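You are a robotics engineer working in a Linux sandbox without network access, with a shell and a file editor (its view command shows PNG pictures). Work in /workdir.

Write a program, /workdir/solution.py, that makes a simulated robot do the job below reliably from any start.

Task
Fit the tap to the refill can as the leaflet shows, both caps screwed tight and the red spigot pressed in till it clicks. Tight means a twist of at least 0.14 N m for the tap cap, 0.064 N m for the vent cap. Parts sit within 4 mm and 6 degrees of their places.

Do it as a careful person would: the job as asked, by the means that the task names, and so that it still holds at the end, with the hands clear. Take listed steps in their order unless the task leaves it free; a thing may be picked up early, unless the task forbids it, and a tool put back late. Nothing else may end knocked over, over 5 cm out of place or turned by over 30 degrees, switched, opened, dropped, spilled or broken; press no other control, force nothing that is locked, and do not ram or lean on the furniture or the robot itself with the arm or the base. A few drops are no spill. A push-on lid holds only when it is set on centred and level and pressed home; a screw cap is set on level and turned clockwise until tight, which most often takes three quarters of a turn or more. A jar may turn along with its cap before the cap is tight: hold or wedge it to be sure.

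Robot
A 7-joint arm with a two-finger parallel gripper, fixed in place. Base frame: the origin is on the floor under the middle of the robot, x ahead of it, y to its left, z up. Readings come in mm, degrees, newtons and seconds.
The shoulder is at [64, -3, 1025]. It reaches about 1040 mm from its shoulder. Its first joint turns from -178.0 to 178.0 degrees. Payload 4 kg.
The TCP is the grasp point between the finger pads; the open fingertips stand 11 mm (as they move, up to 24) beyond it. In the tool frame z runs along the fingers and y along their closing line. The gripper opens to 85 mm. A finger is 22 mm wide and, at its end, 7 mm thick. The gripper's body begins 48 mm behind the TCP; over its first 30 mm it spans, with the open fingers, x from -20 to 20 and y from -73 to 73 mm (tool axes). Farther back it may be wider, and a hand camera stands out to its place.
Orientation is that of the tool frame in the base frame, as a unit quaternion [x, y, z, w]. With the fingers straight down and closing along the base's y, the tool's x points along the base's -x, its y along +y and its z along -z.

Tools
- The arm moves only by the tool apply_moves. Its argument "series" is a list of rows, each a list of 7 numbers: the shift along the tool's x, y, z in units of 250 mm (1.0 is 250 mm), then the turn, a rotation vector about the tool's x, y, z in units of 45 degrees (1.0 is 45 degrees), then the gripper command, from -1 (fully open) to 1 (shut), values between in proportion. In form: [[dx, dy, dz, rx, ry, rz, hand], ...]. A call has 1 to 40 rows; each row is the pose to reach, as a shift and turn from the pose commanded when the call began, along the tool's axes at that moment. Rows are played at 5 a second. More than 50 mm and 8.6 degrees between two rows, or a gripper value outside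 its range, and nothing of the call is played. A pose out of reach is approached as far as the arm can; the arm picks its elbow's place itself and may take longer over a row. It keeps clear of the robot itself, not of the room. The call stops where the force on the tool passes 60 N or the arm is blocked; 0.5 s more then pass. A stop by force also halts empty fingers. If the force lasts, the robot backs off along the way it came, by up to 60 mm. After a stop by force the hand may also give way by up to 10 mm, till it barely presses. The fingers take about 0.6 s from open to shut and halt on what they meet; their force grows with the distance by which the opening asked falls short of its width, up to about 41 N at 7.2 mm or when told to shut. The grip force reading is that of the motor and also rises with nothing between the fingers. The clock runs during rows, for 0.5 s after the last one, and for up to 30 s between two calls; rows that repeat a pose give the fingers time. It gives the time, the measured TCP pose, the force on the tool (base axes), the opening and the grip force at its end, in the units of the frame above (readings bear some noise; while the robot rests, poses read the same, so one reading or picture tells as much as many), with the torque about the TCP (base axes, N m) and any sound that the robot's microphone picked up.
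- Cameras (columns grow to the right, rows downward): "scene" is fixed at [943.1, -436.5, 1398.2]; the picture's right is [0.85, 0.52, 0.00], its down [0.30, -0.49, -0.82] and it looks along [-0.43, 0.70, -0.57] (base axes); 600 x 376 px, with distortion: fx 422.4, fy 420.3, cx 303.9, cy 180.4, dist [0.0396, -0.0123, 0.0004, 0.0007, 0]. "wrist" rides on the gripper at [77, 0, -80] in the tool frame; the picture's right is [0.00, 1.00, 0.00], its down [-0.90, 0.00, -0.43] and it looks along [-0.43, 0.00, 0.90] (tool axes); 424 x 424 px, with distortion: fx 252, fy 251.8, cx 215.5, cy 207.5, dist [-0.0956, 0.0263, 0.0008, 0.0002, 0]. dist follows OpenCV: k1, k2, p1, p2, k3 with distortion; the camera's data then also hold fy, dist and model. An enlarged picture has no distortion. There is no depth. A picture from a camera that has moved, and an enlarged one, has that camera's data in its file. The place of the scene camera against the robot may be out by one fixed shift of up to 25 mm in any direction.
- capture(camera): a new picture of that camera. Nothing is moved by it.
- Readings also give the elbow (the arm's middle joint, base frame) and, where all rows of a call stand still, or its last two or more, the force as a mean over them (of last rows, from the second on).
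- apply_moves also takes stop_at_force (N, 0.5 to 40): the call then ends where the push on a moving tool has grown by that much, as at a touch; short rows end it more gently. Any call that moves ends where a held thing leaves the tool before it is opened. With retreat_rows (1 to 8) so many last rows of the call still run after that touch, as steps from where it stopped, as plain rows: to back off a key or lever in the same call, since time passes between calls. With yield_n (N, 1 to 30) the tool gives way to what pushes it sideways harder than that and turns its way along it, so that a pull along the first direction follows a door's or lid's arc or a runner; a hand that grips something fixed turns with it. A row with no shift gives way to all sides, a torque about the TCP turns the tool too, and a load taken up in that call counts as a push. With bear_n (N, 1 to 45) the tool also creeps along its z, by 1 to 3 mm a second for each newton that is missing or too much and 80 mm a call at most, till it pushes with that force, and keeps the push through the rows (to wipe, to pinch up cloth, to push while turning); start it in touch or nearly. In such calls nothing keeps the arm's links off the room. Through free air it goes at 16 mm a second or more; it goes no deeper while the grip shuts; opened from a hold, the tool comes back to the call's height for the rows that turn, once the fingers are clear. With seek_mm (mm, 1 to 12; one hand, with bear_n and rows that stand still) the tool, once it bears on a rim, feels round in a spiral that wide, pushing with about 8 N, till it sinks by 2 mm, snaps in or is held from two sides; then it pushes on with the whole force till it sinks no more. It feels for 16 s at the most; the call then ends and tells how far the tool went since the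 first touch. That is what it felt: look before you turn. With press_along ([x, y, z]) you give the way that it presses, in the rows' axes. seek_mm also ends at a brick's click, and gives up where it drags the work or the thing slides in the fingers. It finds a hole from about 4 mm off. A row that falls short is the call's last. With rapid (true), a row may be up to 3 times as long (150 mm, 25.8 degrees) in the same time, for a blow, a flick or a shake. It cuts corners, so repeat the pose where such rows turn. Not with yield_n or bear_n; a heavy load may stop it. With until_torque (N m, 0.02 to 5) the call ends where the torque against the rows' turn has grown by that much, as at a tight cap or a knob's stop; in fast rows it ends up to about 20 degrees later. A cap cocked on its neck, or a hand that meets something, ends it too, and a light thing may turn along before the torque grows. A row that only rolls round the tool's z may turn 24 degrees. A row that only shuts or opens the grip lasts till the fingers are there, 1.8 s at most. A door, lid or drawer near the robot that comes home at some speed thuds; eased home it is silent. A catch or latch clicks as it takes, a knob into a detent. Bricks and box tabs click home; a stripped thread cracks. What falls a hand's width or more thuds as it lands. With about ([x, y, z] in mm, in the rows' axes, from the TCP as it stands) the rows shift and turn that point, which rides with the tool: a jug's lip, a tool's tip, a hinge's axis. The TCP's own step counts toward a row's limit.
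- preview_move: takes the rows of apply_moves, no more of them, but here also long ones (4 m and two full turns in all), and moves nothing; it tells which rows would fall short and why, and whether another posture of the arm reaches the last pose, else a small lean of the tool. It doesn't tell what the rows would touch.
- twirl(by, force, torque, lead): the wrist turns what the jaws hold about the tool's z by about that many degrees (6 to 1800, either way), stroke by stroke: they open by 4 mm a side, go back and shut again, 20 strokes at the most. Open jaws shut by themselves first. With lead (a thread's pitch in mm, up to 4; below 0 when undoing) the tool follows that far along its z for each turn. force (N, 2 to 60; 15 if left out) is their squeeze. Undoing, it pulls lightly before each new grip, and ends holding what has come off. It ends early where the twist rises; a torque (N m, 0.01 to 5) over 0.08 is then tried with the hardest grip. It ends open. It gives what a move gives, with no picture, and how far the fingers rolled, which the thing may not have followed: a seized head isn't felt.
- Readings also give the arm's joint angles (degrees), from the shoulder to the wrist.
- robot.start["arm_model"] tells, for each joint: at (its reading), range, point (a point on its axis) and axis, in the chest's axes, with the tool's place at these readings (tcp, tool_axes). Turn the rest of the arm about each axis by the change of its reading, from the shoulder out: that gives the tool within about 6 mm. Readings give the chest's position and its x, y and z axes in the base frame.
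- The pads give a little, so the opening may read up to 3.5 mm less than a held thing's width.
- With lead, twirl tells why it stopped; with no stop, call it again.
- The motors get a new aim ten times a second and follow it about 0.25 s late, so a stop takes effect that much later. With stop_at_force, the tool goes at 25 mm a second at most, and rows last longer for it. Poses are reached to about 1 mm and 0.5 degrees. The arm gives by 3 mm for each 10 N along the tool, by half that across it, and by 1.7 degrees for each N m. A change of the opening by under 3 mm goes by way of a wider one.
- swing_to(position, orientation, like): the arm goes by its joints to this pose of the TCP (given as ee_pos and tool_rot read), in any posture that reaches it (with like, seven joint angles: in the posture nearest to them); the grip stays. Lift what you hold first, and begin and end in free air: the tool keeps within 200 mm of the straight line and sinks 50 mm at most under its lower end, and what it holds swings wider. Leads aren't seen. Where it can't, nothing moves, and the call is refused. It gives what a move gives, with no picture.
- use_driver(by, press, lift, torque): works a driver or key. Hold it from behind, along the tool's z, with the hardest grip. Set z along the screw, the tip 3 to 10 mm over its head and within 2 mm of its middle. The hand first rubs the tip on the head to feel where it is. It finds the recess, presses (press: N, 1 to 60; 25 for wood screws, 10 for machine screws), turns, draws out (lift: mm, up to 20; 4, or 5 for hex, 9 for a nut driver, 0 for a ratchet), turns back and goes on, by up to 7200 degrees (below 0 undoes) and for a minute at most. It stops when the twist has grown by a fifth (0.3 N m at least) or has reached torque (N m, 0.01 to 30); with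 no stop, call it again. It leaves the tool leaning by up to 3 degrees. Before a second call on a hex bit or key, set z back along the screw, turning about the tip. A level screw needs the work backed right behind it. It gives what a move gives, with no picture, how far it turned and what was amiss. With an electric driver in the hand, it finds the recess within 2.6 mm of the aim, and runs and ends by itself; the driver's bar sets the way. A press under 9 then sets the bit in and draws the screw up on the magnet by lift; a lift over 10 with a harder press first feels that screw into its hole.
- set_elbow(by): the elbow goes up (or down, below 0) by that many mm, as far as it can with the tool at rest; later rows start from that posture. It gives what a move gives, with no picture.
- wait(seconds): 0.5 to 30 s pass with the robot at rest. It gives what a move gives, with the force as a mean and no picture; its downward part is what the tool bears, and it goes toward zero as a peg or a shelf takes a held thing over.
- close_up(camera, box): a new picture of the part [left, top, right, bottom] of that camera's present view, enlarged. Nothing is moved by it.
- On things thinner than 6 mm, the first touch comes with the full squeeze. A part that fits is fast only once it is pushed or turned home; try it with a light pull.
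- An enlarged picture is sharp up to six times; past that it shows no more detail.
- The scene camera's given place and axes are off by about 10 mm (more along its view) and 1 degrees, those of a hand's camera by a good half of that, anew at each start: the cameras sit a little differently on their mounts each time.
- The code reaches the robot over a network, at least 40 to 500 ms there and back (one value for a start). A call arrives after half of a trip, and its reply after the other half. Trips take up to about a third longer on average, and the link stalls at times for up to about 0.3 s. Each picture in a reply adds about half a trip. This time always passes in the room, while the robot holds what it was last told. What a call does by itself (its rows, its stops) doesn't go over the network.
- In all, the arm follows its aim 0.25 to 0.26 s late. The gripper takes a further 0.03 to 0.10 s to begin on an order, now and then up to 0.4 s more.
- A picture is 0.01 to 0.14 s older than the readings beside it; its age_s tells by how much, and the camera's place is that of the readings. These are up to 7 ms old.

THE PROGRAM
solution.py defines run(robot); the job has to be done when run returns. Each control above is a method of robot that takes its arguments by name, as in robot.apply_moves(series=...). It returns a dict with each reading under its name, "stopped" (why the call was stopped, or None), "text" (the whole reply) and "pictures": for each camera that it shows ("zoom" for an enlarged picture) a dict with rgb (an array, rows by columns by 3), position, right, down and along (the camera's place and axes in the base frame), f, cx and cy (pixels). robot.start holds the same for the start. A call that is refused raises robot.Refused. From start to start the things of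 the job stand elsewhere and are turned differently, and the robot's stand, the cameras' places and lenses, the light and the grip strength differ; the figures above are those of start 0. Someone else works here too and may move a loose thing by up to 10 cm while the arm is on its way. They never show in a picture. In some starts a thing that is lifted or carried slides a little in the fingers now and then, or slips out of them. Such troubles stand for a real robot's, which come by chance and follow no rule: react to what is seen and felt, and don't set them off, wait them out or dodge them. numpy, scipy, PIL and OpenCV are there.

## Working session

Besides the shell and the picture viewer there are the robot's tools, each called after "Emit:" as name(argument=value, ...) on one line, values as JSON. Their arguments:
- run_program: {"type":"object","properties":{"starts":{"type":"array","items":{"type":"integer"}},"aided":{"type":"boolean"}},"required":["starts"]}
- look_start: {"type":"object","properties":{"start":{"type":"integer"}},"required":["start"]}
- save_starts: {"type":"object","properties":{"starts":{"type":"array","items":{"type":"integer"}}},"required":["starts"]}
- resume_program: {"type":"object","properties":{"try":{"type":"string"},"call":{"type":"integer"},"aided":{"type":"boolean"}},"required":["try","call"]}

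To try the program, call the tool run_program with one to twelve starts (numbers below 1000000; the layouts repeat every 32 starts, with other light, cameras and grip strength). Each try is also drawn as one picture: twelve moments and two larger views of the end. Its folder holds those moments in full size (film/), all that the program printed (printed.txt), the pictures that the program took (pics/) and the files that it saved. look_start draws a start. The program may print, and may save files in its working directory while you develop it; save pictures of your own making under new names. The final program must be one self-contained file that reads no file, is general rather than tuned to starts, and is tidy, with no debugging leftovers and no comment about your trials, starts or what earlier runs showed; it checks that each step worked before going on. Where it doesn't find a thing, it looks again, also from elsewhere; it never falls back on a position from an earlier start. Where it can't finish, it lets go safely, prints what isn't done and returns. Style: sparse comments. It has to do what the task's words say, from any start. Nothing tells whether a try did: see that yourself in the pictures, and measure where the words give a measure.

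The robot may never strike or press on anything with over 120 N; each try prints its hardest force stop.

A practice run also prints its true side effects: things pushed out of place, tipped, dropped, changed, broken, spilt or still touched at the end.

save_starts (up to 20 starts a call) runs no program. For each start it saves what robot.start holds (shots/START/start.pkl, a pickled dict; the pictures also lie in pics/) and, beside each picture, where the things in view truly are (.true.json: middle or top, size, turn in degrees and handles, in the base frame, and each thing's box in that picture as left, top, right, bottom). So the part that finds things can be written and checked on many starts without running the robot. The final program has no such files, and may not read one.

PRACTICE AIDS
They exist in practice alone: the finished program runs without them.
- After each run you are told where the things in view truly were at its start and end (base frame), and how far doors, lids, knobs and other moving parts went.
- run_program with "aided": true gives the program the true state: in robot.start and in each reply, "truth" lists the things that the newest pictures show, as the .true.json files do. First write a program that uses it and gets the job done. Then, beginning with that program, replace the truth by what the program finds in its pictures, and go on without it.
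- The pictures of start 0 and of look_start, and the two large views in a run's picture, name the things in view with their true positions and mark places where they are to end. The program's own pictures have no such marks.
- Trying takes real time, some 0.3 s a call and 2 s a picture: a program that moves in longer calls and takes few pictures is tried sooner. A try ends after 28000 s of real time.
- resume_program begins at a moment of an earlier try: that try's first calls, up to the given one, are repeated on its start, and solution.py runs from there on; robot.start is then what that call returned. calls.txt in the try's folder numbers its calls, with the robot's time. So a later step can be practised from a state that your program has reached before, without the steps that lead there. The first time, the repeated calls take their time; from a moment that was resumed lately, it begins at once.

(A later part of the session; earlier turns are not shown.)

```bash
cd /workdir && cat src/30_arm.py src/40_eyes.py
```

```text
# ---------------------------------------------------------------- the arm

class Room:
    """What the hand has to keep clear of."""

    def __init__(self):
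        self.table = None
        self.things = {}
        self.clutter = None

    def gap(self, points, without=(), table=True):
        """The least distance of each set of points (the last two axes) from the room."""
        flat = points.reshape(-1, 3)
        gap = np.full(len(flat), 100.0)
        if table and self.table is not None:
            gap = np.minimum(gap, flat[:, 2] - self.table)
        for model, pose in self.things.items():
            if model not in without:
                near = np.flatnonzero(np.linalg.norm(flat - pose.p, axis=1) < model.span + 45)
                local = pose.local(flat[near])
                for solid in model.solids:
                    if len(near) and solid not in without:
                        gap[near] = np.minimum(gap[near], solid.gap(local))
        if self.clutter is not None:
            gap = np.minimum(gap, self.clutter.query(flat, distance_upper_bound=45)[0] - 4)
        return gap.reshape(points.shape[:-1]).min(-1)


class Arm:
    """Moves the tool through absolute poses, with the elbow kept up."""

    def __init__(self, robot, room):
        self.robot, self.room = robot, room
        start, model = robot.start, robot.start["arm_model"]
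        points = np.array(model["point"])
        self.shoulder = np.array(start["chest position"]) + [points[0, 0], points[0, 1], points[1, 2]]
        self.upper, self.fore, self.hand = (np.linalg.norm(a - b) for a, b in (
            (points[3], points[1]), (points[5], points[3]), (model["tcp"], points[5])))
        self.stretch = self.upper + self.fore - 13
        self.command = -1.0
        self.load = None
        self.heard = ""
        self.read(start)
        self.aim = self.pose

    def read(self, reply):
        self.reply = reply
        self.pose = Pose(reply["ee_pos"], Rot.from_quat(reply["tool_rot"]).as_matrix())
        self.width = reply["gripper_width"]
        self.joints = np.array(reply["joint angles"])
        self.force = np.array(reply.get("mean force", reply["ft_force"]))
        self.torque = np.array(reply["ft_torque"])
        self.stopped = reply.get("stopped")
        self.heard += str(reply.get("heard", ""))
        trace(self)  # DEV

    def forearm(self, w):
        """The forearm's axes, z along it and x below it, with the elbow up and the wrist that far from the shoulder."""
        d = np.linalg.norm(w)
        pitch = np.arcsin(w[2] / d) - np.arccos(np.clip((self.fore ** 2 + d ** 2 - self.upper ** 2) / (2 * self.fore * d), -1, 1))
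        side = unit(np.array([-w[1], w[0], 0]))
        along = np.array([side[1] * np.cos(pitch), -side[0] * np.cos(pitch), np.sin(pitch)])
        return np.array([np.cross(side, along), side, along]).T

    def hinge(self, p, z):
        """The sixth joint's axis."""
        return unit(np.cross(self.forearm(p - self.hand * z - self.shoulder)[:, 2], z) + 1e-9)

    def roll(self, pose):
        """The last joint's angle at that pose."""
        hinge, y = self.hinge(pose.p, pose.axis), -pose.R[:, 1]
        return np.degrees(np.arctan2(np.cross(y, hinge) @ pose.axis, hinge @ y))

    def rolled(self, p, z, roll):
        y = -turn(-z, roll) @ self.hinge(p, z)
        return Pose(p, np.array([np.cross(y, z), y, z]).T)

    def reaches(self, pose, roll_limit=160, least_bend=15, slack=0):
        w = pose.p - self.hand * pose.axis - self.shoulder
        if not 330 < np.linalg.norm(w) < self.stretch + slack:
            return False
        z = pose.axis @ self.forearm(w)
        return least_bend < angle(z, Z) < 112 and abs(heading(z)) < 115 and abs(self.roll(pose)) < roll_limit

    def strain(self, pose):
        """A cost for poses near the arm's limits or far from its present roll."""
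        reach, roll = np.linalg.norm(pose.p - self.hand * pose.axis - self.shoulder), self.roll(pose)
        return max(0, reach + 18 - self.stretch) / 6 + max(0, abs(roll) - 135) / 15 + abs(roll - self.joints[6]) / 200

    @property
    def hold(self):
        """The tool's pose on the held part."""
        pose = self.load[1].inv()
        return Hold(pose.p, pose.R, self.width)

    @property
    def carried(self):
        """The held part's pose."""
        return self.pose @ self.load[1]

    def points(self):
        points = hand_points(round(max(self.width, 42.5 * (1 - self.command))))
        if self.load:
            part, held = self.load
            points = np.vstack([points, held(part.points[::8])])
        return points

    def play(self, poses, about=None, **options):
        """Plays poses as rows; tells whether they ran to their end."""
        for first in range(0, len(poses), 40):
            chunk = poses[first:first + 40]
            steps = [self.aim.inv() @ pose for pose in chunk]
            rows = [[*(s.p / 250), *(Rot.from_matrix(s.R).as_rotvec(degrees=True) / 45), self.command] for s in steps]
            self.read(self.robot.apply_moves(series=np.array(rows).tolist(), **options))
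            if self.stopped or "bear_n" in options or np.linalg.norm(self.pose.p - chunk[-1].p) > 14:
                self.aim = self.pose
                return not self.stopped and "bear_n" in options
            self.aim = chunk[-1]
        return True

    def line(self, goal, step=30.0, swing=7.0, **options):
        return self.play(between(self.aim, goal, step, swing), **options)

    def settle(self, goal):
        """Goes to a pose nearby and takes out what the arm falls short of it."""
        for _ in range(4):
            self.line(goal, step=15, swing=4)
            miss, twist = self.pose.p - goal.p, Rot.from_matrix(self.pose.R @ goal.R.T).as_rotvec(degrees=True)
            askew = np.linalg.norm(twist) > 0.9
            if self.stopped or np.linalg.norm(miss) < 0.7 and not askew:
                break
            self.aim = Pose(goal.p + 0.6 * miss, Rot.from_rotvec(0.7 * twist * askew, degrees=True).as_matrix() @ goal.R)

    def preset(self, width):
        """Sets the opening that the fingers take during the next move."""
        self.command = float(np.clip(1 - width / 42.5, -1, 1))

    def grip(self, width):
        self.preset(width)
        self.play([self.aim] * 3)

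    def holds(self):
        return self.reply["gripper_force"] > 3 and self.width > 2.5

    def rest(self, seconds=0.5):
        self.read(self.robot.wait(seconds=seconds))

    def across(self, first, last, step=40, swing=8):
        """Poses that swing the wrist round the shoulder, and bend and roll it evenly."""
        def state(pose, roll):
            w = pose.p - self.hand * pose.axis - self.shoulder
            z = pose.axis @ self.forearm(w)
            return np.r_[np.hypot(w[0], w[1]), heading(w), w[2], heading(z), angle(z, Z), roll + wrap(self.roll(pose) - roll)]

        def pose_of(s):
            w = turn(Z, s[1]) @ [s[0], 0, s[2]]
            z = self.forearm(w) @ turn(Z, s[3]) @ turn(Y, s[4]) @ Z
            return self.rolled(self.shoulder + w + self.hand * z, z, s[5])

        a, b, n = state(first, self.joints[6]), state(last, 0), 1
        while n < 200:
            poses = [pose_of(a + (b - a) * k / n) for k in range(1, n + 1)]
            stride = max(max(np.linalg.norm(q.p - p.p) / step, turn_between(p, q) / swing)
                         for p, q in itertools.pairwise([first] + poses))
            if stride < 1:
                break
            n = int(n * stride) + 1
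        return poses

    def route(self, goal, level):
        """Poses up to that height of the TCP, across and down to the goal."""
        def raised(pose):
            w = pose.p - self.hand * pose.axis - self.shoulder
            z = min(w[2] + max(level - pose.p[2], 0), max(w[2], 500))
            inward = min(1, np.sqrt((self.stretch + 3) ** 2 - z ** 2) / np.hypot(w[0], w[1]))
            return pose.shifted(np.r_[w[:2] * inward, z] - w)

        first, last = raised(self.aim), raised(goal)
        return between(self.aim, first, 38) + self.across(first, last) + between(last, goal, 38)

    def wanted(self, poses, goal, most):
        """The gap to keep at each pose on the way to the goal: near either end no more than there is."""
        points = self.points()
        return np.minimum(most, np.min([self.room.gap(end(points)) - 2 + np.linalg.norm([q.p - end.p for q in poses], axis=1) / 4
                                        for end in (self.aim, goal)], axis=0))

    def low_route(self, goal, via):
        """Poses that take the held part past a point to the goal, each as low as is clear; or None."""
        def over(pose, point):
            return pose.shifted((point - pose(held.p)) * [1, 1, 0])

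        held, points = self.load[1], self.points()
        start, turned = self.aim(held.p), over(goal, via)
        swing = [self.aim] + self.across(self.aim, turned.shifted(Z * (start - turned(held.p))[2]), 20, 6)
        poses = [over(pose, point) for pose, point in zip(swing, np.linspace(start, via, len(swing)))]
        poses = [Pose([*q.p[:2], self.aim.p[2]], q.R) for q in poses] + between(turned, goal, 20)
        levels = np.arange(self.room.table + 20, self.room.table + 380, 12)
        heights = []
        for pose, want in zip(poses, self.wanted(poses, goal, 18)):
            blocked = self.room.gap(pose(points) + (levels - pose.p[2])[:, None, None] * Z) < want
            heights.append(levels[blocked].max(initial=levels[0]) + 12)
        heights = maximum_filter1d(heights, 3)
        heights[len(swing):] = np.maximum.accumulate(heights[len(swing):])
        poses = [self.aim] + [Pose([*q.p[:2], z], q.R) for q, z in zip(poses, heights)] + [goal]
        poses = [pose for a, b in itertools.pairwise(poses) for pose in between(a, b, 24)]
        return poses if heights.max() < levels[-1] and all(self.reaches(q, 175, 10, 10) for q in poses[::2]) else None

    def follow(self, poses):
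        done = self.play(poses + poses[-1:] * 2)
        if done and abs(self.joints[2]) > 42:
            self.read(self.robot.set_elbow(by=250))
            self.aim = self.pose
        return done

    def travel(self, goal):
        """Goes to the goal at the lowest level that is clear."""
        points, best = self.points(), None
        for level in min(self.aim.p[2], goal.p[2]) + np.arange(0, 400, 45):
            poses = self.route(goal, level)
            spare = (self.room.gap(np.array([q(points) for q in poses])) - self.wanted(poses, goal, 28)).min()
            if best is None or spare > best[0] + 1:
                best = spare, poses
            if spare >= 0:
                break
        note("travel", len(best[1]), round(best[0], 1), goal.p, round(self.roll(goal)))  # DEV
        return self.follow(best[1])


# ---------------------------------------------------------------- looking

def grown(mask, pixels):
    return cv2.distanceTransform((~mask).astype(np.uint8), cv2.DIST_L2, 3) <= pixels


def largest_blob(view, colour):
    """The middle and area of the largest patch of that colour, and whether all of it is in view."""
    count, labels, stats, middles = cv2.connectedComponentsWithStats((view.shade(colour) > 0.5).astype(np.uint8))
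    if count < 2:
        return None, 0, False
    k = 1 + stats[1:, cv2.CC_STAT_AREA].argmax()
    rim = grown(labels == k, 3)
    whole = not (rim & view.blind).any() and not rim[[0, -1]].any() and not rim[:, [0, -1]].any()
    return middles[k], stats[k, cv2.CC_STAT_AREA], whole


def guess_can(views):
    """Roughly where the can is, from the size of the largest yellow patch."""
    best = None
    for view in views:
        middle, area, _ = largest_blob(view, "yellow")
        size = np.sqrt(area) / view.f
        if size > 0.07 and (best is None or size > best[0]):
            best = size, view.pose(view.rays(middle) * 165 / size)


class Eyes:
    """The hand camera."""
    SIGHT = unit(np.array([0, -0.28, 1]))

    def __init__(self, robot, arm, room):
        self.robot, self.arm, self.room = robot, arm, room
        self.lens = robot.start["pictures"]["wrist"]
        self.given = arm.pose.inv() @ View(self.lens).given
        self.mount = Pose()

    def snap(self, point=None, radius=None, at_load=False):
        """A picture of the whole view, or an enlarged one of a ball round a point."""
        rows, columns = self.lens["rgb"].shape[:2]
        corner, side = np.zeros(2), min(rows, columns)
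        if radius:
            v = (self.arm.pose @ self.given @ self.mount).local(point)
            xy, depth = v[:2] / max(v[2], 20), max(v[2], 20)
            xy = xy * (1 + self.lens["dist"][0] * min(xy @ xy, 1))
            side = np.clip(2 * radius * self.lens["f"] / depth, 70, side)
            corner = np.clip(xy * self.lens["f"] + [self.lens["cx"], self.lens["cy"]] - side / 2, 0, [columns - side, rows - side])
        reply = self.robot.close_up(camera="wrist", box=[int(c) for c in (*corner, *(corner + side))])
        view = View(reply["pictures"]["zoom"])
        view.tool = Pose(self.arm.pose.p, view.given.R @ self.given.R.T)
        view.given = view.tool @ self.given
        view.pose = view.given @ self.mount
        hand = Model("black", [*finger_bodies(self.arm.width), lathe((40, -75), (40, -67))])
        margin = 1.3 if self.mount.p.any() else 9
        view.blind = grown(hand.mask(view.tool, view), margin * view.f / 110)
        if self.arm.load and not at_load:
            part, held = self.arm.load
            view.blind |= grown(part.mask(view.tool @ held, view), 4 * view.f / 110)
        keep(_sys._getframe(1).f_code.co_name + "<" + _sys._getframe(2).f_code.co_name, view)  # DEV
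        return view

    def viewpoint(self, point, distance, elevations, unlike=(), subject=None):
        """A nearby, clear pose of the tool that looks at the point, from another side than before."""
        arm, options = self.arm, []
        camera = (self.given @ self.mount).inv()
        for bearing, elevation in itertools.product(range(0, 360, 20), elevations):
            back = turn(Z, bearing) @ turn(Y, -elevation) @ X
            apart = min([angle(back, v.pose.p - point) for v in unlike], default=90)
            for spin in range(0, 360, 30):
                tool = Pose(point + back * distance, turn(back, spin) @ shortest_turn(self.SIGHT, -back)) @ camera
                if arm.reaches(tool, 140, 25):
                    cost = (abs(arm.roll(tool) - arm.joints[6]) / 150 + np.linalg.norm(tool.p - arm.pose.p) / 400
                            + max(0, 42 - apart) / 5 + angle(tool.axis, -Z) / 60)
                    options.append((cost, len(options), tool, back))
        points = arm.points()
        for _, _, tool, back in sorted(options):
            sight = point + back * np.arange(45, distance, 15)[:, None]
            if self.room.gap(tool(points)) > 30 and self.room.gap(sight, [subject], table=False) > 18:
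                return tool
        return None

    def look(self, point, radius, count, distance=240, elevations=(55, 65, 75), subject=None, before=()):
        """Enlarged pictures of a place from several sides."""
        views = []
        for _ in range(count):
            for far, angles in ((distance, elevations), (distance + 70, range(35, 90, 10))):
                tool = self.viewpoint(point, far, angles, [*before, *views], subject)
                if tool:
                    self.arm.travel(tool)
                    views.append(self.snap(point, radius))
                    break
        return views

    def overview(self, bearing, radius, lean, roll, lower=0):
        """A wide picture from high up, at that bearing from the robot."""
        arm, out = self.arm, turn(Z, bearing)
        tool = arm.rolled(arm.shoulder + out @ [radius, 0, 130 - lower], out @ unit(np.array([*lean, -1.0])), roll)
        arm.travel(tool)
        return self.snap()
```

```bash
cd /workdir && cat src/50_find.py
```

```text
# ---------------------------------------------------------------- finding things

def overlap(model, pose, views):
    """How well the model's outline and the patch of its colour cover each other, 0 to 1."""
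    shares = []
    for view in views:
        inside = model.mask(pose, view)
        around = grown(inside, 0.35 * model.radius * view.scale(pose(model.middle))) & ~inside & ~view.blind
        inside &= ~view.blind
        if inside.sum() > 100:
            shade = view.shade(model.colour)
            shares.append(shade[inside].sum() / (inside.sum() + shade[around].sum()))
    return float(np.mean(shares)) if shares else 0.0


def share(model, pose, views):
    """How much of the model's patch in the pictures has its colour, 0 to 1."""
    shades = np.concatenate([[], *(view.shade(model.colour)[model.mask(pose, view) & ~view.blind] for view in views)])
    return float(shades.mean()) if len(shades) > 100 else 0.0


def find_can(views):
    """The can's pose in wide pictures, or None."""
    rough = guess_can(views)
    if rough is None:
        return None
    normal, right, used = 0.01 * np.eye(3), 0.01 * rough, []
    for view in views:
        middle, area, whole = largest_blob(view, "yellow")
        if area > 1200:
            ray = unit(view.pose.R @ view.rays(middle))
            across = np.eye(3) - np.outer(ray, ray)
            if np.linalg.norm(across @ (rough - view.pose.p)) < 250:
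                weight = 1.0 if whole else 0.1
                normal, right = normal + weight * across, right + weight * across @ view.pose.p
                used.append(view)
    middle = np.linalg.solve(normal, right)
    stages = [(r, True) for r in (35, 35, 30, 25, 20, 15, 15, 10, 10, 8)]
    poses = [fit(CAN, Pose(middle, turn(Z, yaw)).shifted(turn(Z, yaw) @ [-45, 0, -80]), used[:5], stages, UPRIGHT)
             for yaw in range(0, 360, 45)]
    poses += [fit(CAN, max(poses, key=lambda p: overlap(CAN, p, used)) @ Pose((80, 0, 0), turn(Z, 180)), used, stages[5:], UPRIGHT)]
    pose = max(poses, key=lambda p: overlap(CAN, p, used))
    pose = fit(CAN, pose, used, [(6, True), (6, True), (4, False), (3, False), (3, False)], UPRIGHT)
    note("can", pose.p, round(pose.yaw, 1), "overlap", round(overlap(CAN, pose, used), 2))  # DEV
    return pose if overlap(CAN, pose, used) > 0.62 else None


def find_leaflet(points, can, views):
    """The leaning sheet's pose, or None: its plane from the features on it, its ends from the table beside it."""
    height = points[:, 2] - can.p[2]
    points = points[(height > 15) & (height < 290) & (np.linalg.norm(points - can.p, axis=1) < 750)]
    points = points[np.min([s.gap(can.local(points)) for s in CAN.solids], axis=0) > 10]
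    if len(points) < 20:
        return None
    rng, best = np.random.default_rng(0), np.zeros(len(points), bool)
    for a, b, c in points[rng.integers(len(points), size=(1500, 3))]:
        normal = np.cross(b - a, c - a)
        if np.linalg.norm(normal) > 1000 and 0.2 < abs(unit(normal)[2]) < 0.85:
            on = np.abs((points - a) @ unit(normal)) < 4
            best = on if on.sum() > best.sum() else best
    if best.sum() < 20:
        return None
    middle = points[best].mean(0)
    normal = np.linalg.svd(points[best] - middle, full_matrices=False)[2][2]
    normal *= np.sign(normal[2])
    along = unit(np.cross(Z, normal))
    up = np.cross(normal, along)
    pose = Pose(middle - up * (middle[2] - can.p[2]) / up[2], np.array([along, up, normal]).T)
    xs = np.arange(-500.0, 500, 2)
    foot = pose(box(xs, range(8, 80, 6), [0])).reshape(len(xs), -1, 3)
    paper, seen = np.zeros((2, len(xs)))
    for view in views:
        uv = view.project(foot)
        clear = view.sees(uv) & (view.sample(CAN.mask(can, view).astype(np.float32), uv) == 0)
        clear &= unit(view.pose.p - pose.p) @ normal > 0.3
        bare = view.shade("wood") * (1 - view.shade("yellow"))
        paper += ((view.sample(view.shade("white") - bare, uv) * clear).sum(1))
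        seen += clear.sum(1)
    middle = xs[np.convolve(paper / (seen + 3), np.ones(LEAFLET_WIDTH // 2), "same").argmax()]
    note("leaflet", best.sum(), pose([middle, 0, 0]), round(heading(along), 1), round(angle(up, Z), 1))  # DEV
    return pose.shifted(along * middle)


class Plan:
    """The table seen from above, put together from wide pictures."""
    CELL = 2.5

    def __init__(self, views, room):
        self.views, self.table, self.can = views, room.table, room.things[CAN]
        steps = np.arange(-700, 700, self.CELL)
        self.xy = np.stack(np.meshgrid(steps, steps), -1) + self.can.p[:2]
        self.on_can = CAN.solids[0].gap(self.can.local(self.points(70))) < 0
        self.weights = {}
        self.hidden = {view: view.blind | (LEAFLET in room.things and grown(LEAFLET.mask(room.things[LEAFLET], view), 1))
                       for view in views}

    def points(self, height):
        return np.dstack([self.xy, np.full(self.xy.shape[:2], self.table + height)])

    def warp(self, view, image, height):
        lens = np.array([[view.f, 0, view.centre[0]], [0, view.f, view.centre[1]], [0, 0, 1]])
        origin = np.r_[self.xy[0, 0], self.table + height] - view.pose.p
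        matrix = lens @ view.pose.R.T @ np.array([X * self.CELL, Y * self.CELL, origin]).T
        return cv2.warpPerspective(image.astype(np.float32), matrix, self.xy.shape[:2],
                                   flags=cv2.INTER_LINEAR | cv2.WARP_INVERSE_MAP)

    def mosaic(self, image, height):
        """What the pictures show at each cell at that height; near and steep pictures count most."""
        if height not in self.weights:
            self.weights[height] = []
            for view in self.views:
                drop = view.pose.p[2] - self.table - height
                far = ((self.xy - view.pose.p[:2]) ** 2).sum(2).astype(np.float32) + drop ** 2
                seen = ~self.hidden[view] & ~(CAN.mask(self.can, view) & (height < CAN_TOP))
                steep = (far < 3 * drop ** 2) * (drop * 450 / far) ** 2
                self.weights[height].append(steep * (self.warp(view, seen, height) > 0.99))
        weights = self.weights[height]
        return (sum(self.warp(v, image(v), height) * w for v, w in zip(self.views, weights))
                / (sum(weights) + 0.03)).astype(np.float32)

    def coloured(self, colour, height):
        return self.mosaic(lambda view: view.shade(colour), height)

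    def band(self, inner, outer):
        steps = np.arange(-np.ceil(outer / self.CELL), np.ceil(outer / self.CELL) + 1) * self.CELL
        radius = np.hypot(*np.meshgrid(steps, steps))
        return ((radius >= inner) & (radius <= outer)).astype(np.uint8)

    def mean(self, image, inner, outer):
        kernel = self.band(inner, outer)
        return cv2.filter2D(image, -1, kernel / kernel.sum())

    def candidates(self, part, count=3):
        """The likeliest places of a part's middle, on the table or on the can, best first."""
        inside, outside, heights = {
            STRAINER: ((0, 20), [(36, 46)], (26, 36)), RING: ((18, 22), [(0, 11), (30, 38)], (4, 14, 24)),
            CAP: ((0, 22), [(42, 52)], (26,)), SPIGOT: ((0, 9), [(26, 34)], (12, 30)),
            VENT: ((0, 9), [(21, 28)], (14, 24))}[part]
        found = []
        for height in (*heights, CAN_TOP + heights[0]):
            shade = self.coloured(part.colour, height)
            shade = cv2.morphologyEx(shade, cv2.MORPH_TOPHAT, self.band(0, part.radius + 16))
            ground = (self.coloured("yellow", height) if height > CAN_TOP
                      else self.coloured("wood", height) + 0.3 * self.coloured("mat", height))
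            ground = self.mean(ground, *outside[-1])
            score = self.mean(shade, *inside) - 0.8 * np.max([self.mean(shade, *b) for b in outside], axis=0)
            score *= ramp(ground, 0.1, 0.4) * (self.on_can == (height > CAN_TOP))
            peaks = (score > 0.15) & (score == cv2.dilate(score, np.ones((15, 15), np.uint8)))
            found += [(score[i, j], np.r_[self.xy[i, j], self.table + height]) for i, j in np.argwhere(peaks)]
        kept = []
        for score, point in sorted(found, key=lambda f: -f[0]):
            if all(np.linalg.norm(point - other) > 35 for other in kept[:count]) and len(kept) < count:
                kept.append(point)
                note("  candidate", part.name, round(float(score), 2), point)  # DEV
        return kept

    def board(self):
        """The pose of the parts board, which is yellower than the table, or None."""
        wood = np.float32(self.coloured("wood", BOARD_TOP) * (1 - self.coloured("yellow", BOARD_TOP)) > 0.7)
        tint = self.mosaic(lambda v: (v.smooth[..., 0] - v.smooth[..., 2]) / (v.smooth[..., [0, 2]].sum(2) + 8), BOARD_TOP)
        black = self.mean(self.coloured("black", 28), 0, 12)
        cells = np.stack(np.meshgrid(*[np.arange(-64, 65) * self.CELL] * 2, [0]), -1)[:, :, 0]

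        def average(patch):
            kernel = (patch / patch.sum()).astype(np.float32)
            cover = cv2.filter2D(wood, -1, kernel)
            return cv2.filter2D(tint * wood, -1, kernel) / (cover + 1e-3), cover

        best = 0, None
        for yaw in range(0, 180, 4):
            gap = (np.abs(cells @ turn(Z, yaw)) - [85, 100, 200]).max(2)
            (inside, covered), (beside, framed) = average(gap < 0), average((gap > 3) & (gap < 22))
            score = (inside - beside) * ramp(covered, 0.45, 0.65) * ramp(framed, 0.3, 0.5)
            if score.max() > best[0]:
                best = score.max(), Pose([*self.xy.reshape(-1, 2)[score.argmax()], self.table], turn(Z, yaw))
        if best[0] < 0.03:
            return None
        pose = fit(Model("wood", [BOARD.solids[0].points]), best[1], self.views, [(r, False) for r in (7, 5, 4, 3)], UPRIGHT[[0, 1, 3]])

        def holder(pose):
            j, i = np.round((pose(HOLDER)[:2] - self.xy[0, 0]) / self.CELL).astype(int).clip(0, len(black) - 1)
            return black[i, j]

        note("  board", round(float(best[0]), 3), pose.p, round(pose.yaw, 1))  # DEV
        return max((pose, pose.turned(turn(Z, 180))), key=holder)

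    def clutter(self, colour):
        """Points on the things of that colour that stand about."""
        shades = {view: cv2.dilate(view.shade(colour), np.ones((2, 2), np.uint8)) for view in self.views}
        return np.vstack([self.points(h)[::2, ::2][self.mosaic(shades.get, h)[::2, ::2] > 0.7] for h in (14, 24, 36, 50, 65)])

    def spots(self):
        """Points with bare table all round them."""
        wood = self.coloured("wood", 0) * (1 - self.coloured("yellow", 0))
        return self.points(0)[::8, ::8][self.mean(wood, 0, 50)[::8, ::8] > 0.93]


def near_edge(spots, shoulder):
    """The line along which the bare table ends toward the robot: with (x, y, 1) it gives the way beyond it."""
    if len(spots) < 30:
        return np.zeros(3)
    hull = ConvexHull(spots[:, :2], qhull_options="QJ")
    lengths = np.linalg.norm(np.diff(hull.points[hull.simplices], axis=1)[:, 0], axis=1)
    return hull.equations[(lengths * (hull.equations @ [*shoulder[:2], 1] > 0)).argmax()]


def rating(part, pose, views):
    return support(part, pose, views) + 0.5 * overlap(part, pose, views)


def shows(model, pose, views):
    return bool(views) and support(model, pose, views) > 0.45 and share(model, pose, views) > 0.4


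def refine(part, pose, views, free=ANY):
    """The pose fitted from a guess that is some millimetres off."""
    coarse = [(min(reach, 4.5) if part is RING else reach, True) for reach, _ in COARSE]
    tries = [fit(part, pose, views, coarse + FINE, free), fit(part, pose, views, [(4, False), (3, False)] + FINE, free)]
    return max(tries, key=lambda p: rating(part, p, views))


def hollow_up(pose, views):
    """Whether the vent cap's opening, which shows dark within its rim, is at the end taken for its top."""
    evidence = 0.0
    for view in views:
        facing = unit(view.pose.p - pose(VENT.middle)) @ pose.axis
        if abs(facing) > 0.25:
            z = VENT.height if facing > 0 else 0
            inner, rim = (view.sample(view.smooth[..., 1].copy(), view.project(pose(points))[None])[0] for points in (
                np.vstack([circle(r, z, n=16) for r in (3, 5.5, 8)]), circle(10.6, z)))
            evidence += facing * (1 - np.percentile(inner, 25) / np.median(rim) - 0.1)
            note("    hollow", round(facing, 2), round(1 - np.percentile(inner, 25) / np.median(rim), 2))  # DEV
    return evidence > 0


def recognise(part, middle, views):
    """The part's pose near that point, whichever way it lies, or None."""
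    def tries(axes, free):
        for axis, yaw in itertools.product(axes, range(0, part.period or 1, 45)):
            R = shortest_turn(Z, axis) @ turn(Z, yaw)
            pose = Pose(middle - R @ part.middle, R)
            if part is not RING:
                pose = fit(part, pose, views, [(14, True)] * 3, SLIDE)
            pose = fit(part, refine(part, pose, views, free), views, FINE)
            yield rating(part, pose, views), pose

    best = max(tries([Z], UPRIGHT), key=lambda t: t[0])
    if best[0] < 1.1:
        middle = best[1](part.middle) if best[0] > 0.6 else middle
        axes = [Z, *circle(0.5, 0.87, n=4)] + ([] if part is RING else [-Z, *circle(1, 0, n=8)])
        best = max([(best[0] + 0.02, best[1]), *tries(axes, ANY)], key=lambda t: t[0])
    pose = best[1]
    if part is VENT and hollow_up(pose, views) or part is RING and pose.tilt > 90:
        pose = fit(part, pose.turned(turn(pose.R[:, 0], 180), pose(part.middle)), views, FINE)
    mark(views, part, pose)  # DEV
    note("  recognise", part.name, pose(part.middle), "tilt", round(pose.tilt, 1), "yaw", round(pose.yaw), "sup", round(support(part, pose, views), 2), "ov", round(overlap(part, pose, views), 2), "sh", round(share(part, pose, views), 2))  # DEV
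    return pose if shows(part, pose, views) and rating(part, pose, views) > 0.85 else None
```

```bash
cd /workdir && sed -n 168,268p src/10_vision.py
```

```text
            cv2.fillConvexPoly(mask, np.round(np.clip(uv, -9000, 9000) * 8).astype(np.int32), value, shift=3)
        return mask > 0

    def edges(self, pose, view, spacing, rims):
        """Visible edge samples: model points, outward picture normals, and whether on the silhouette."""
        loops = list(self.outlines(pose, view))
        if rims:
            loops += [(rim, view.project(pose(rim))) for rim in self.rims]
        points, normals, owner = [], [], []
        for k, (loop, uv) in enumerate(loops):
            step = np.roll(uv, -1, 0) - uv
            length = np.linalg.norm(step, axis=1) + 1e-9
            run = np.r_[0, np.cumsum(length)]
            at = np.arange(0, run[-1], max(spacing, run[-1] / 150))
            i = np.searchsorted(run, at, "right") - 1
            t = ((at - run[i]) / length[i])[:, None]
            points.append(loop[i] * (1 - t) + loop[(i + 1) % len(loop)] * t)
            normals.append(step[i] @ [[0, -1], [1, 0]] / length[i, None])
            owner.append(np.full(len(i), k))
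        points, normals, owner = np.vstack(points), np.vstack(normals), np.concatenate(owner)
        eye = pose.local(view.pose.p)
        hidden, outer = np.zeros(len(points), bool), owner < len(self.solids)
        for k, solid in enumerate(self.solids):
            depth = np.where(owner == k, np.nan, solid.entry(eye, points))
            hidden |= depth > 0.6
            outer &= np.isnan(depth)
        keep = ~hidden if rims else outer
        return points[keep], normals[keep], outer[keep]


# ---------------------------------------------------------------- pictures

def ramp(value, low, high):
    return np.clip((value - low) / (high - low), 0, 1)


class View:
    """A pinhole picture with its camera's pose; blind marks pixels that tell nothing."""

    def __init__(self, picture):
        self.rgb, self.f = picture["rgb"], picture["f"]
        self.centre = np.array([picture["cx"], picture["cy"]]) - 0.5
        axes = np.array([picture["right"], picture["down"], picture["along"]]).T
        self.pose = self.given = Pose(picture["position"], Rot.from_matrix(axes).as_matrix())
        self.smooth = cv2.GaussianBlur(self.rgb.astype(np.float32), (0, 0), 0.9)
        self.blind = np.zeros(self.rgb.shape[:2], bool)
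        self.shades = {}

    def project(self, points):
        v = self.pose.local(points)
        return self.f * v[..., :2] / np.maximum(v[..., 2:], 1.0) + self.centre

    def rays(self, uv):
        uv = np.asarray(uv, float)
        return np.concatenate([(uv - self.centre) / self.f, np.ones_like(uv[..., :1])], -1)

    def scale(self, point):
        """Pixels for each mm at that point."""
        return self.f / max(self.pose.local(point)[2], 20.0)

    def sample(self, image, uv, outside=0.0):
        uv = np.asarray(uv, np.float32)
        return cv2.remap(image, uv[..., 0], uv[..., 1], cv2.INTER_LINEAR,
                         borderMode=cv2.BORDER_CONSTANT, borderValue=(outside,) * 3)

    def sees(self, uv):
        return self.sample(self.blind.astype(np.float32), uv, 1.0) < 0.01

    def shade(self, colour):
        """How much each pixel looks like that colour, 0 to 1."""
        if colour not in self.shades:
            r, g, b = np.moveaxis(self.smooth + 4, 2, 0)
            grey = ramp(b / r, 0.66, 0.80) * ramp(r / b, 0.66, 0.8) * ramp(r / g, 0.75, 0.88)
            self.shades[colour] = {
                "blue": lambda: ramp(b / r, 1.2, 1.7) * ramp(b / g, 1.15, 1.4),
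                "red": lambda: ramp(r / np.maximum(g, b), 1.8, 2.5),
                "yellow": lambda: ramp(b / g, 0.52, 0.40) * ramp(g / r, 0.55, 0.66) * ramp(g / r, 1.1, 0.98),
                "green": lambda: ramp(g / r, 1.3, 1.7) * ramp(g / b, 1.1, 1.3),
                "wood": lambda: ramp(b / r, 0.76, 0.68) * ramp(g / r, 0.92, 0.86) * ramp(g / r, 0.5, 0.58),
                "mat": lambda: ramp(g / r, 1.1, 1.25) * ramp(g / b, 1.05, 1.15),
                "white": lambda: grey * ramp(g, 25, 50),
                "black": lambda: ramp(b / r, 0.45, 0.65) * ramp(np.maximum(r, b) / np.median(r[~self.blind]), 0.85, 0.6),
            }[colour]().astype(np.float32)
        return self.shades[colour]


def match(model, pose, view, reach, by_colour):
    """Finds, for each edge sample, how far along its normal the picture shows that edge."""
    scale = view.scale(pose(model.middle))
    points, normals, outer = model.edges(pose, view, 14 if by_colour else 7, not by_colour)
    if not len(points):
        return None
    uv = view.project(pose(points))
    half = max(reach * scale, 2.5)
    n = int(min(np.ceil(half), 14))
    offsets = np.arange(-n - 1, n + 2) * half / n
    lines = uv[:, None] + normals[:, None] * offsets[:, None]
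    seen = view.sees(lines).all(1)
    if by_colour:
        odds = view.sample(view.shade(model.colour), lines) - 0.5
        gain = np.cumsum(odds, 1) - odds / 2
```

```bash
cd /workdir && cat src/60_job.py
```

```text
# ---------------------------------------------------------------- finding and handling the parts

class Bench:
    """Keeps track of the things on the table, and carries parts."""
    SWEEP = [(-55, 520, (0.1, 0), -80, 0), (-35, 470, (0.35, 0.35), -60, 50), (-15, 520, (0.1, 0), -10, 0),
             (5, 480, (0.2, -0.4), 40, 40), (30, 500, (0.05, 0), 90, 0), (0, 430, (0.55, 0), 130, 60),
             (-30, 540, (0, -0.1), 100, 20)]
    ON_TABLE = UPRIGHT[[0, 1, 3]]

    def __init__(self, robot):
        self.robot, self.room = robot, Room()
        self.arm = Arm(robot, self.room)
        self.eyes = Eyes(robot, self.arm, self.room)
        self.guesses, self.last_seen, self.fitted = {}, {}, {}
        self.spots, self.edge = [], np.zeros(3)
        self.home = self.taken_from = self.arm.pose

    @property
    def can(self):
        return self.room.things[CAN]

    def set_can(self, pose):
        self.room.things[CAN] = pose
        self.room.things.update({part: pose @ place for part, place in self.fitted.items()})

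    def set_fitted(self, part, pose):
        self.fitted[part] = self.can.inv() @ pose
        self.room.things[part] = pose

    def sweep(self, bearing):
        return [self.eyes.overview(bearing + aside, *rest) for aside, *rest in self.SWEEP]

    def survey(self):
        """Calibrates the hand camera and maps the table."""
        rough = guess_can([View(self.robot.start["pictures"]["scene"])])
        bearings = ([] if rough is None else [heading(rough - self.arm.shoulder)]) + [0, 60, -60, 115, -115]
        for bearing in bearings:
            views = self.sweep(bearing)
            mount, points = calibrate(views)
            if mount:
                self.eyes.mount = mount
                for view in views:
                    view.pose = view.given @ mount
                can = find_can(views)
                if can:
                    break
        else:
            raise Trouble("the can was not found")
        room = self.room
        self.set_can(can)
        room.table = can.p[2]
        leaflet = find_leaflet(points, can, views)
        if leaflet:
            room.things[LEAFLET] = leaflet
        plan = Plan(views, room)
        board = plan.board()
        if board:
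            room.things[BOARD] = board
        for part in PARTS:
            self.expect(part, plan.candidates(part))
        blue = plan.clutter("blue")
        blue = blue[np.linalg.norm(blue - self.last_seen.get(CAP, can.p), axis=1) > 120]
        clutter = np.vstack([plan.clutter("green"), blue])
        clutter = clutter[room.gap(clutter[:, None], table=False) > 30]
        room.clutter = cKDTree(clutter) if len(clutter) else None
        self.spots = plan.spots()
        self.edge = near_edge(self.spots, self.arm.shoulder)
        self.measure_can()

    def expect(self, part, points):
        self.guesses[part] = points
        if points:
            self.room.things[part] = Pose([*points[0][:2], max(self.room.table + 5, points[0][2] - 36)])
            self.last_seen[part] = points[0]

    def bare(self, views):
        """Blinds the pictures where fitted parts hide the can."""
        for view, part in itertools.product(views, self.fitted):
            view.blind |= grown(part.crown.mask(self.room.things[part], view), 2 * view.scale(self.can.p + CAN_TOP * Z))
        return views

    def measure_can(self):
        for attempt in range(4):
            if attempt:
                self.set_can(find_can(self.views_round(self.can((40, 0, 100)))) or self.can)
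            views = self.bare(self.eyes.look(self.can((40, 0, 140)), 125, 3, distance=300, subject=CAN))
            can = refine(CAN, self.can, views, UPRIGHT)
            mark(views, CAN, can)  # DEV
            note("can", can.p, round(can.yaw, 2), "sup", [round(support(CAN, can, [v]), 2) for v in views])  # DEV
            if views and min(support(CAN, can, [view]) for view in views) > 0.55:
                self.set_can(can)
                self.room.table = can.p[2]
                return
        raise Trouble("the can was not found")

    def views_round(self, point):
        return self.eyes.look(point, None, 3, distance=400, elevations=(60, 70, 80), subject=CAN)

    def views_by_can(self):
        """Wide pictures of the table on each side of the can."""
        sides = self.can([(-105, 0, 0), (40, 120, 0), (215, 0, 0), (40, -120, 0)])
        return [view for side in sides for view in self.eyes.look(side, None, 1, distance=380, elevations=(60, 70, 80))]

    def locate(self, part):
        """The part's pose; it is looked for ever wider where it is not at its last place."""
        last = self.last_seen.get(part, self.can.p)
        bearing = heading(self.can.p - self.arm.shoulder)
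        searches = [None, lambda: self.views_round(last), self.views_by_can,
                    *(functools.partial(self.sweep, bearing + aside) for aside in (0, -25, 35))]
        wide, tried = [], []
        for search in searches:
            if search:
                wide = wide[-7:] + search()
                self.expect(part, Plan(wide, self.room).candidates(part) if wide else [])
            for point in self.guesses[part]:
                visits = [views for place, views in tried if np.linalg.norm(place - point) < 25]
                if len(visits) < 2:
                    views = self.eyes.look(point, part.radius + 30, 3, subject=part, before=sum(visits, []))
                    tried.append((point, views))
                    pose = views and recognise(part, point, views)
                    if pose:
                        self.expect(part, [pose(part.middle)])
                        self.room.things[part] = pose
                        return pose
        raise Trouble(f"the {part.name} was not found")

    def examine(self, part, pose):
        """The place of a part on the can, measured from three sides, or None where it isn't there."""
        model = part.crown
        views = self.eyes.look(pose(model.middle), model.radius + 16, 3, distance=210, elevations=(45, 55, 65), subject=part)

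        def merit(p):
            return support(model, p, views) + share(model, p, views)

        best = max((fit(model, pose, views, stages + FINE) for stages in ([], [(4, True), (3, True), (2, True)])), key=merit)
        if support(model, best, views) < 0.6:
            best = max([best] + [refine(model, pose.shifted(Z * up), views) for up in (0, 6, 12)], key=merit)
        mark(views, model, best)  # DEV
        note("examine", part.name, self.can.local(best.p), "tilt", round(best.tilt, 1), "yaw", round(wrap(best.yaw - self.can.yaw), 1), round(support(model, best, views), 2), round(share(model, best, views), 2))  # DEV
        if not shows(model, best, views):
            self.fitted.pop(part, None)
            return None
        self.set_fitted(part, best)
        return self.fitted[part]

    def clearance(self, tool, width, without, back):
        """The hand's distance from the room there and on its way in; -inf where it is out of reach."""
        poses = [tool.shifted(back * t) for t in (0, 0.3, 0.6, 1)]
        if not (self.arm.reaches(poses[0]) and self.arm.reaches(poses[-1])):
            return -np.inf
        points = np.vstack([tool(hand_points(width))] + [pose(hand_points(width + SPARE)) for pose in poses])
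        return (self.room.gap(points[:, None], without) - np.tile(margins(width), 5)).min()

    def pick_cost(self, part, pose, hold):
        """How awkward that hold is on the table; inf where the hand cannot be there."""
        tool = pose @ hold
        gap = self.clearance(tool, hold.width, [part, STRAINER, *NECKS] if part in self.fitted else [part], -tool.axis * 50)
        if tool.axis[2] > -0.3 or gap < -0.5:
            return np.inf
        return (180 - tool.tilt) / 14 + max(0, 6 - gap) ** 2 / 8 + self.arm.strain(tool)

    def seat_cost(self, part, hold, seat):
        """How awkward it is to hold the part at that place on the can; inf where the hand cannot be there."""
        tool = self.can @ seat @ hold
        gap = self.clearance(tool, hold.width, [part, STRAINER, RING, *NECKS], Z * 50)
        if gap < 1.5:
            return np.inf
        return hold.lean / 14 + max(0, 15 - gap) / 5 + self.arm.strain(tool)

    def best_seat(self, part, hold, seats):
        """The least cost, and its seat, among seats that each have a cost of their own."""
        def cost(seat):
            total = seats[seat] + self.seat_cost(part, hold, seat)
            if total < np.inf and isinstance(part, Cap):
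                total += 2 * (self.seat_cost(part, hold, spun(seat, [-60])[0]) == np.inf)
            return total

        return min(((cost(seat), seat) for seat in seats), key=lambda pair: pair[0])

    def choose_hold(self, part, pose, seats):
        """The best hold that leads to a seat, else the one that suits laying the part down anew; and which it is."""
        options = [(extra + self.pick_cost(part, pose, hold), hold) for hold, extra in part.holds.items()
                   if (pose.R @ hold.axis)[2] < -0.3]
        options = sorted((pair for pair in options if pair[0] < np.inf), key=lambda pair: pair[0] + pair[1].lean / 14)
        best = np.inf, None
        for cost, hold in options[:80]:
            if cost + hold.lean / 14 < best[0] and hold.lean <= 90:
                total = cost + self.best_seat(part, hold, seats)[0]
                best = (total, hold) if total < best[0] else best
        note("  holds", len(options), round(best[0], 1))  # DEV
        if best[1]:
            return best[1], True

        def outlook(pair):
            return pair[0] + min([angle(R[2], Z) / 9 for R in part.ways_to_lay(pair[1])], default=25)

        return min(options, key=outlook, default=(0, None))[1], False

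    def pick(self, part, pose, hold):
        """Takes the part up; tells whether that worked."""
        arm, tool = self.arm, pose @ hold
        depth = (tool.local(pose(part.points))[:, 2]).min()
        back = tool.shifted(-tool.axis * (tip(hold.width) - depth + 14))
        model = part.crown if self.fitted.pop(part, None) else part
        note("pick", part.name, "lean", round(hold.lean), "w", hold.width, "tool lean", round(180 - tool.tilt), "roll", round(arm.roll(tool)))  # DEV
        arm.preset(hold.width + SPARE)
        if not arm.travel(back):
            return False
        arm.settle(back)
        view = self.eyes.snap(pose(model.middle), model.radius + 14)
        seen = fit(model, pose, [view], FINE, SLIDE[:2])
        mark([view], model, seen)  # DEV
        note("  hover", seen.p - pose.p, round(support(model, seen, [view]), 2), round(share(model, seen, [view]), 2))  # DEV
        if not shows(model, seen, [view]) or np.linalg.norm(seen.p - pose.p) > 2.5:
            return False
        if arm.line(tool, step=8, stop_at_force=5) or np.linalg.norm(arm.pose.p - tool.p) < 2.5:
            arm.grip(hold.width - part.squeeze)
            note("  gripped", arm.width, arm.reply["gripper_force"], arm.force)  # DEV
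            if arm.holds() and -11 < arm.width - hold.width < 6:
                arm.load, self.taken_from = (part, arm.pose.inv() @ pose), arm.pose
                del self.room.things[part]
                if arm.line(arm.aim.shifted(Z * 45), step=9, stop_at_force=9) or not arm.holds():
                    return True
                self.room.things[part], arm.load = pose, None
            arm.grip(hold.width + SPARE)
        arm.line(back, step=15)
        return False

    def inspect(self):
        """Measures how the part sits in the fingers; tells whether it is still there."""
        arm = self.arm
        part, held = arm.load
        if not arm.holds():
            return False
        view = self.eyes.snap(arm.pose(held(part.middle)), part.radius + 14, at_load=True)
        before = view.tool @ held
        pose = fit(part, before, [view], FINE)
        if support(part, pose, [view], inner=True) < 0.7:
            pinch = view.tool(Z * (tip(arm.width) - 6))
            starts = [before.turned(turn(view.tool.R[:, 1], swing), pinch).shifted(view.tool.axis * slide)
                      for swing in (0, -12, 12, -25, 25) for slide in (0, 4, 8)]
            starts += spun(before, (-40, -20, 20, 40) if part.period else ())
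            tries = [pose] + [refine(part, start, [view]) for start in starts]
            pose = max(tries, key=lambda p: support(part, p, [view], inner=True) + share(part, p, [view]))
        shift, sight = pose(part.middle) - before(part.middle), unit(pose(part.middle) - view.pose.p)
        if np.linalg.norm(shift) < 3:
            pose = pose.shifted(-sight * 0.5 * (shift @ view.tool.axis) / (sight @ view.tool.axis))
        now = view.tool.inv() @ pose
        mark([view], part, pose)  # DEV
        note("  in hand", now(part.middle) - held(part.middle), Rot.from_matrix(now.R @ held.R.T).as_rotvec(degrees=True), round(support(part, pose, [view]), 2), round(support(part, pose, [view], True), 2), round(share(part, pose, [view]), 2), arm.width)  # DEV
        if shows(part, pose, [view]):
            arm.load = part, now
        return True

    def sight(self, model):
        """The can's pose by one picture, from where the hand is, of the can or of its tap cap; or None."""
        pose = self.room.things[model]
        if model is CAN:
            views = self.bare([self.eyes.snap()])
            seen = refine(CAN, pose, views, self.ON_TABLE)
        else:
            views = [self.eyes.snap(pose(model.middle), model.radius + 15)]
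            seen = fit(model, pose, views, [(3, False)] + FINE, SLIDE[:2])
        mark(views, model, seen)  # DEV
        note("  target", seen.p - pose.p, round(seen.yaw - pose.yaw, 2), round(support(model, seen, views), 2), round(share(model, seen, views), 2))  # DEV
        return seen @ pose.inv() @ self.can if shows(model, seen, views) else None

    def carry(self, goal):
        """Takes the held part to the tool's goal, low over the table and away from its edge, lest it fall far."""
        arm = self.arm

        def risk(poses):
            path = np.array([pose(arm.load[1].p) for pose in poses])
            beyond = path[:, :2] @ self.edge[:2] + self.edge[2]
            lengths = np.linalg.norm(np.diff(path, axis=0), axis=1)
            return lengths @ ((path[:, 2] - self.room.table + 30) * (0.3 + np.exp(np.minimum(beyond, 150) / 70)))[1:]

        end = goal(arm.load[1].p)
        vias = [end, *(via for via in end + circle(160, 0, n=12) if np.linalg.norm((via - arm.carried.p)[:2]) < 120
                       + np.linalg.norm((end - arm.carried.p)[:2]) and self.edge @ [*via[:2], 1] < 25)]
        ways = [poses for poses in (arm.low_route(goal, via) for via in vias) if poses]
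        note("carry", len(vias), [(len(w), round(risk(w) / 1000)) for w in ways])  # DEV
        return arm.follow(min(ways, key=risk)) if ways else arm.travel(goal)

    def hover(self, part, seats, heights):
        """Brings the held part over its seat, lined up by sight; gives that seat, or None."""
        arm, heights, measured = self.arm, list(heights), False
        seat = None
        for _ in range(10):
            if seat is None or self.seat_cost(part, arm.hold, seat) == np.inf:
                cost, seat = self.best_seat(part, arm.hold, seats)
                if cost == np.inf:
                    return None
            goal = (self.can @ seat @ arm.hold).shifted(Z * heights[0])
            if np.linalg.norm(goal.p[:2] - arm.aim.p[:2]) > 25 or turn_between(goal, arm.aim) > 18:
                self.carry(goal)
            if not arm.holds():
                return None
            arm.settle(goal)
            if not self.inspect():
                return None
            seen = self.sight(CAP if part is SPIGOT else CAN)
            moved = np.linalg.norm(seen(seat.p) - self.can(seat.p)) if seen else np.inf
            if moved > 4 and not measured or 6 < moved < np.inf:
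                self.measure_can()
                measured, seat = True, None
                continue
            if part is SPIGOT and moved < 1.5:
                self.set_can(seen)
            error = (self.can @ seat).inv() @ arm.carried
            if np.linalg.norm(error.p[:2]) < 1.6 and error.tilt < 2.5:
                if len(heights) == 1:
                    return seat
                heights.pop(0)
        return None

    def lower(self, pose, force=4, beyond=3):
        """Lets the held part down to that pose; tells whether it touched."""
        arm = self.arm
        goal = Pose(pose.p - arm.aim.R @ arm.load[1].p, arm.aim.R)
        arm.line(Pose([*goal.p[:2], arm.aim.p[2] - 2], goal.R))
        free = arm.line(goal.shifted(-beyond * Z), step=2.5, stop_at_force=force)
        note("  lowered", (pose.inv() @ arm.carried).p, round((pose.inv() @ arm.carried).tilt, 1), arm.force, free)  # DEV
        return not free

    def release(self, rise=30):
        arm = self.arm
        part, pose = arm.load[0], arm.carried
        self.expect(part, [pose(part.middle)])
        self.room.things[part] = pose
        arm.grip(min(max(arm.width, part.squeeze) + SPARE + 1, 85))
        arm.load = None
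        arm.line(arm.aim.shifted(Z * rise), step=15)

    def free_spots(self, part):
        """Level places with room for the part, those in easy reach first."""
        spots, rim = [], circle(part.radius + 3, 0, n=12)
        for spot in self.spots:
            spot = np.r_[spot[:2], self.room.table]
            if BOARD in self.room.things and (BOARD.solids[0].gap(self.room.things[BOARD].local(spot + rim + 5 * Z)) < 0).all():
                spot[2] += BOARD_TOP
            if self.room.gap(spot + rim + 14 * Z, table=False) > 10:
                spots.append(spot)
        return sorted(spots, key=lambda spot: abs(np.linalg.norm((spot - self.arm.shoulder)[:2]) - 570))

    def rests(self):
        """Poses in which the held part can be laid on the table, the most upright first."""
        part, hold = self.arm.load[0], self.arm.hold
        spots = self.free_spots(part)[:60:2]
        ways = [(self.taken_from @ self.arm.load[1]).R, *part.ways_to_lay(hold)]
        for R in sorted(ways, key=lambda R: 0 if R[2, 2] > 0.9999 else 1 if abs(R[2, 2]) < 0.35 else 2):
            follow = min(part.holds, key=lambda h: (R @ h.axis)[2] + abs(h.lean - 54) / 20 + 3 * abs(h.R[:, 1] @ R[2]))
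            options = []
            for spot, yaw in itertools.product(spots, range(0, 360, 30)):
                pose = part.resting(turn(Z, yaw) @ R, spot)
                cost = self.pick_cost(part, pose, hold)
                if cost < np.inf and abs(R[2, 2]) < 0.35:
                    cost += min(20, *(self.pick_cost(part, pose, h) for h in (follow, flipped(follow))))
                options.append((cost + len(options) / 200, pose))
            yield from (pose for cost, pose in sorted(options, key=lambda pair: pair[0])[:24:12] if cost < np.inf)

    def put_down(self):
        """Lays the held part on the table, else where it came from."""
        arm = self.arm
        part = arm.load[0]
        for pose in itertools.chain(self.rests(), [self.taken_from @ arm.load[1]]):
            note("put down", pose.p, round(pose.tilt), "tool lean", round(180 - (pose @ arm.hold).tilt))  # DEV
            above = (pose @ arm.hold).shifted(Z * 25)
            self.carry(above)
            if not self.inspect():
                return self.lost()
            arm.settle((pose @ arm.hold).shifted(Z * 25))
            if self.lower(pose, force=3, beyond=5):
                break
            arm.line(above)
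        self.release(part.height + 15)

    def lost(self):
        """Notes that the part has left the fingers."""
        arm = self.arm
        part = arm.load[0]
        self.guesses[part], self.last_seen[part] = [], np.r_[arm.carried.p[:2], self.room.table + 40]
        arm.load = None
        arm.preset(60)

    def fetch(self, part, seats, heights):
        """Finds the part and brings it over one of its seats, which it gives."""
        arm = self.arm
        for _ in range(10):
            pose = self.room.things[part] if part in self.fitted else self.locate(part)
            if not part.period:
                pose = Pose(pose.p, turn(Z, heading(pose.axis)) @ turn(Y, pose.tilt))
            hold, direct = self.choose_hold(part, pose, seats)
            if hold is None:
                raise Trouble(f"the {part.name} lies where the hand cannot take it")
            if self.pick(part, pose, hold):
                seat = self.inspect() and direct and self.hover(part, seats, heights)
                if seat:
                    return seat
                self.put_down() if arm.holds() else self.lost()
        raise Trouble(f"the {part.name} could not be brought to the can")
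```

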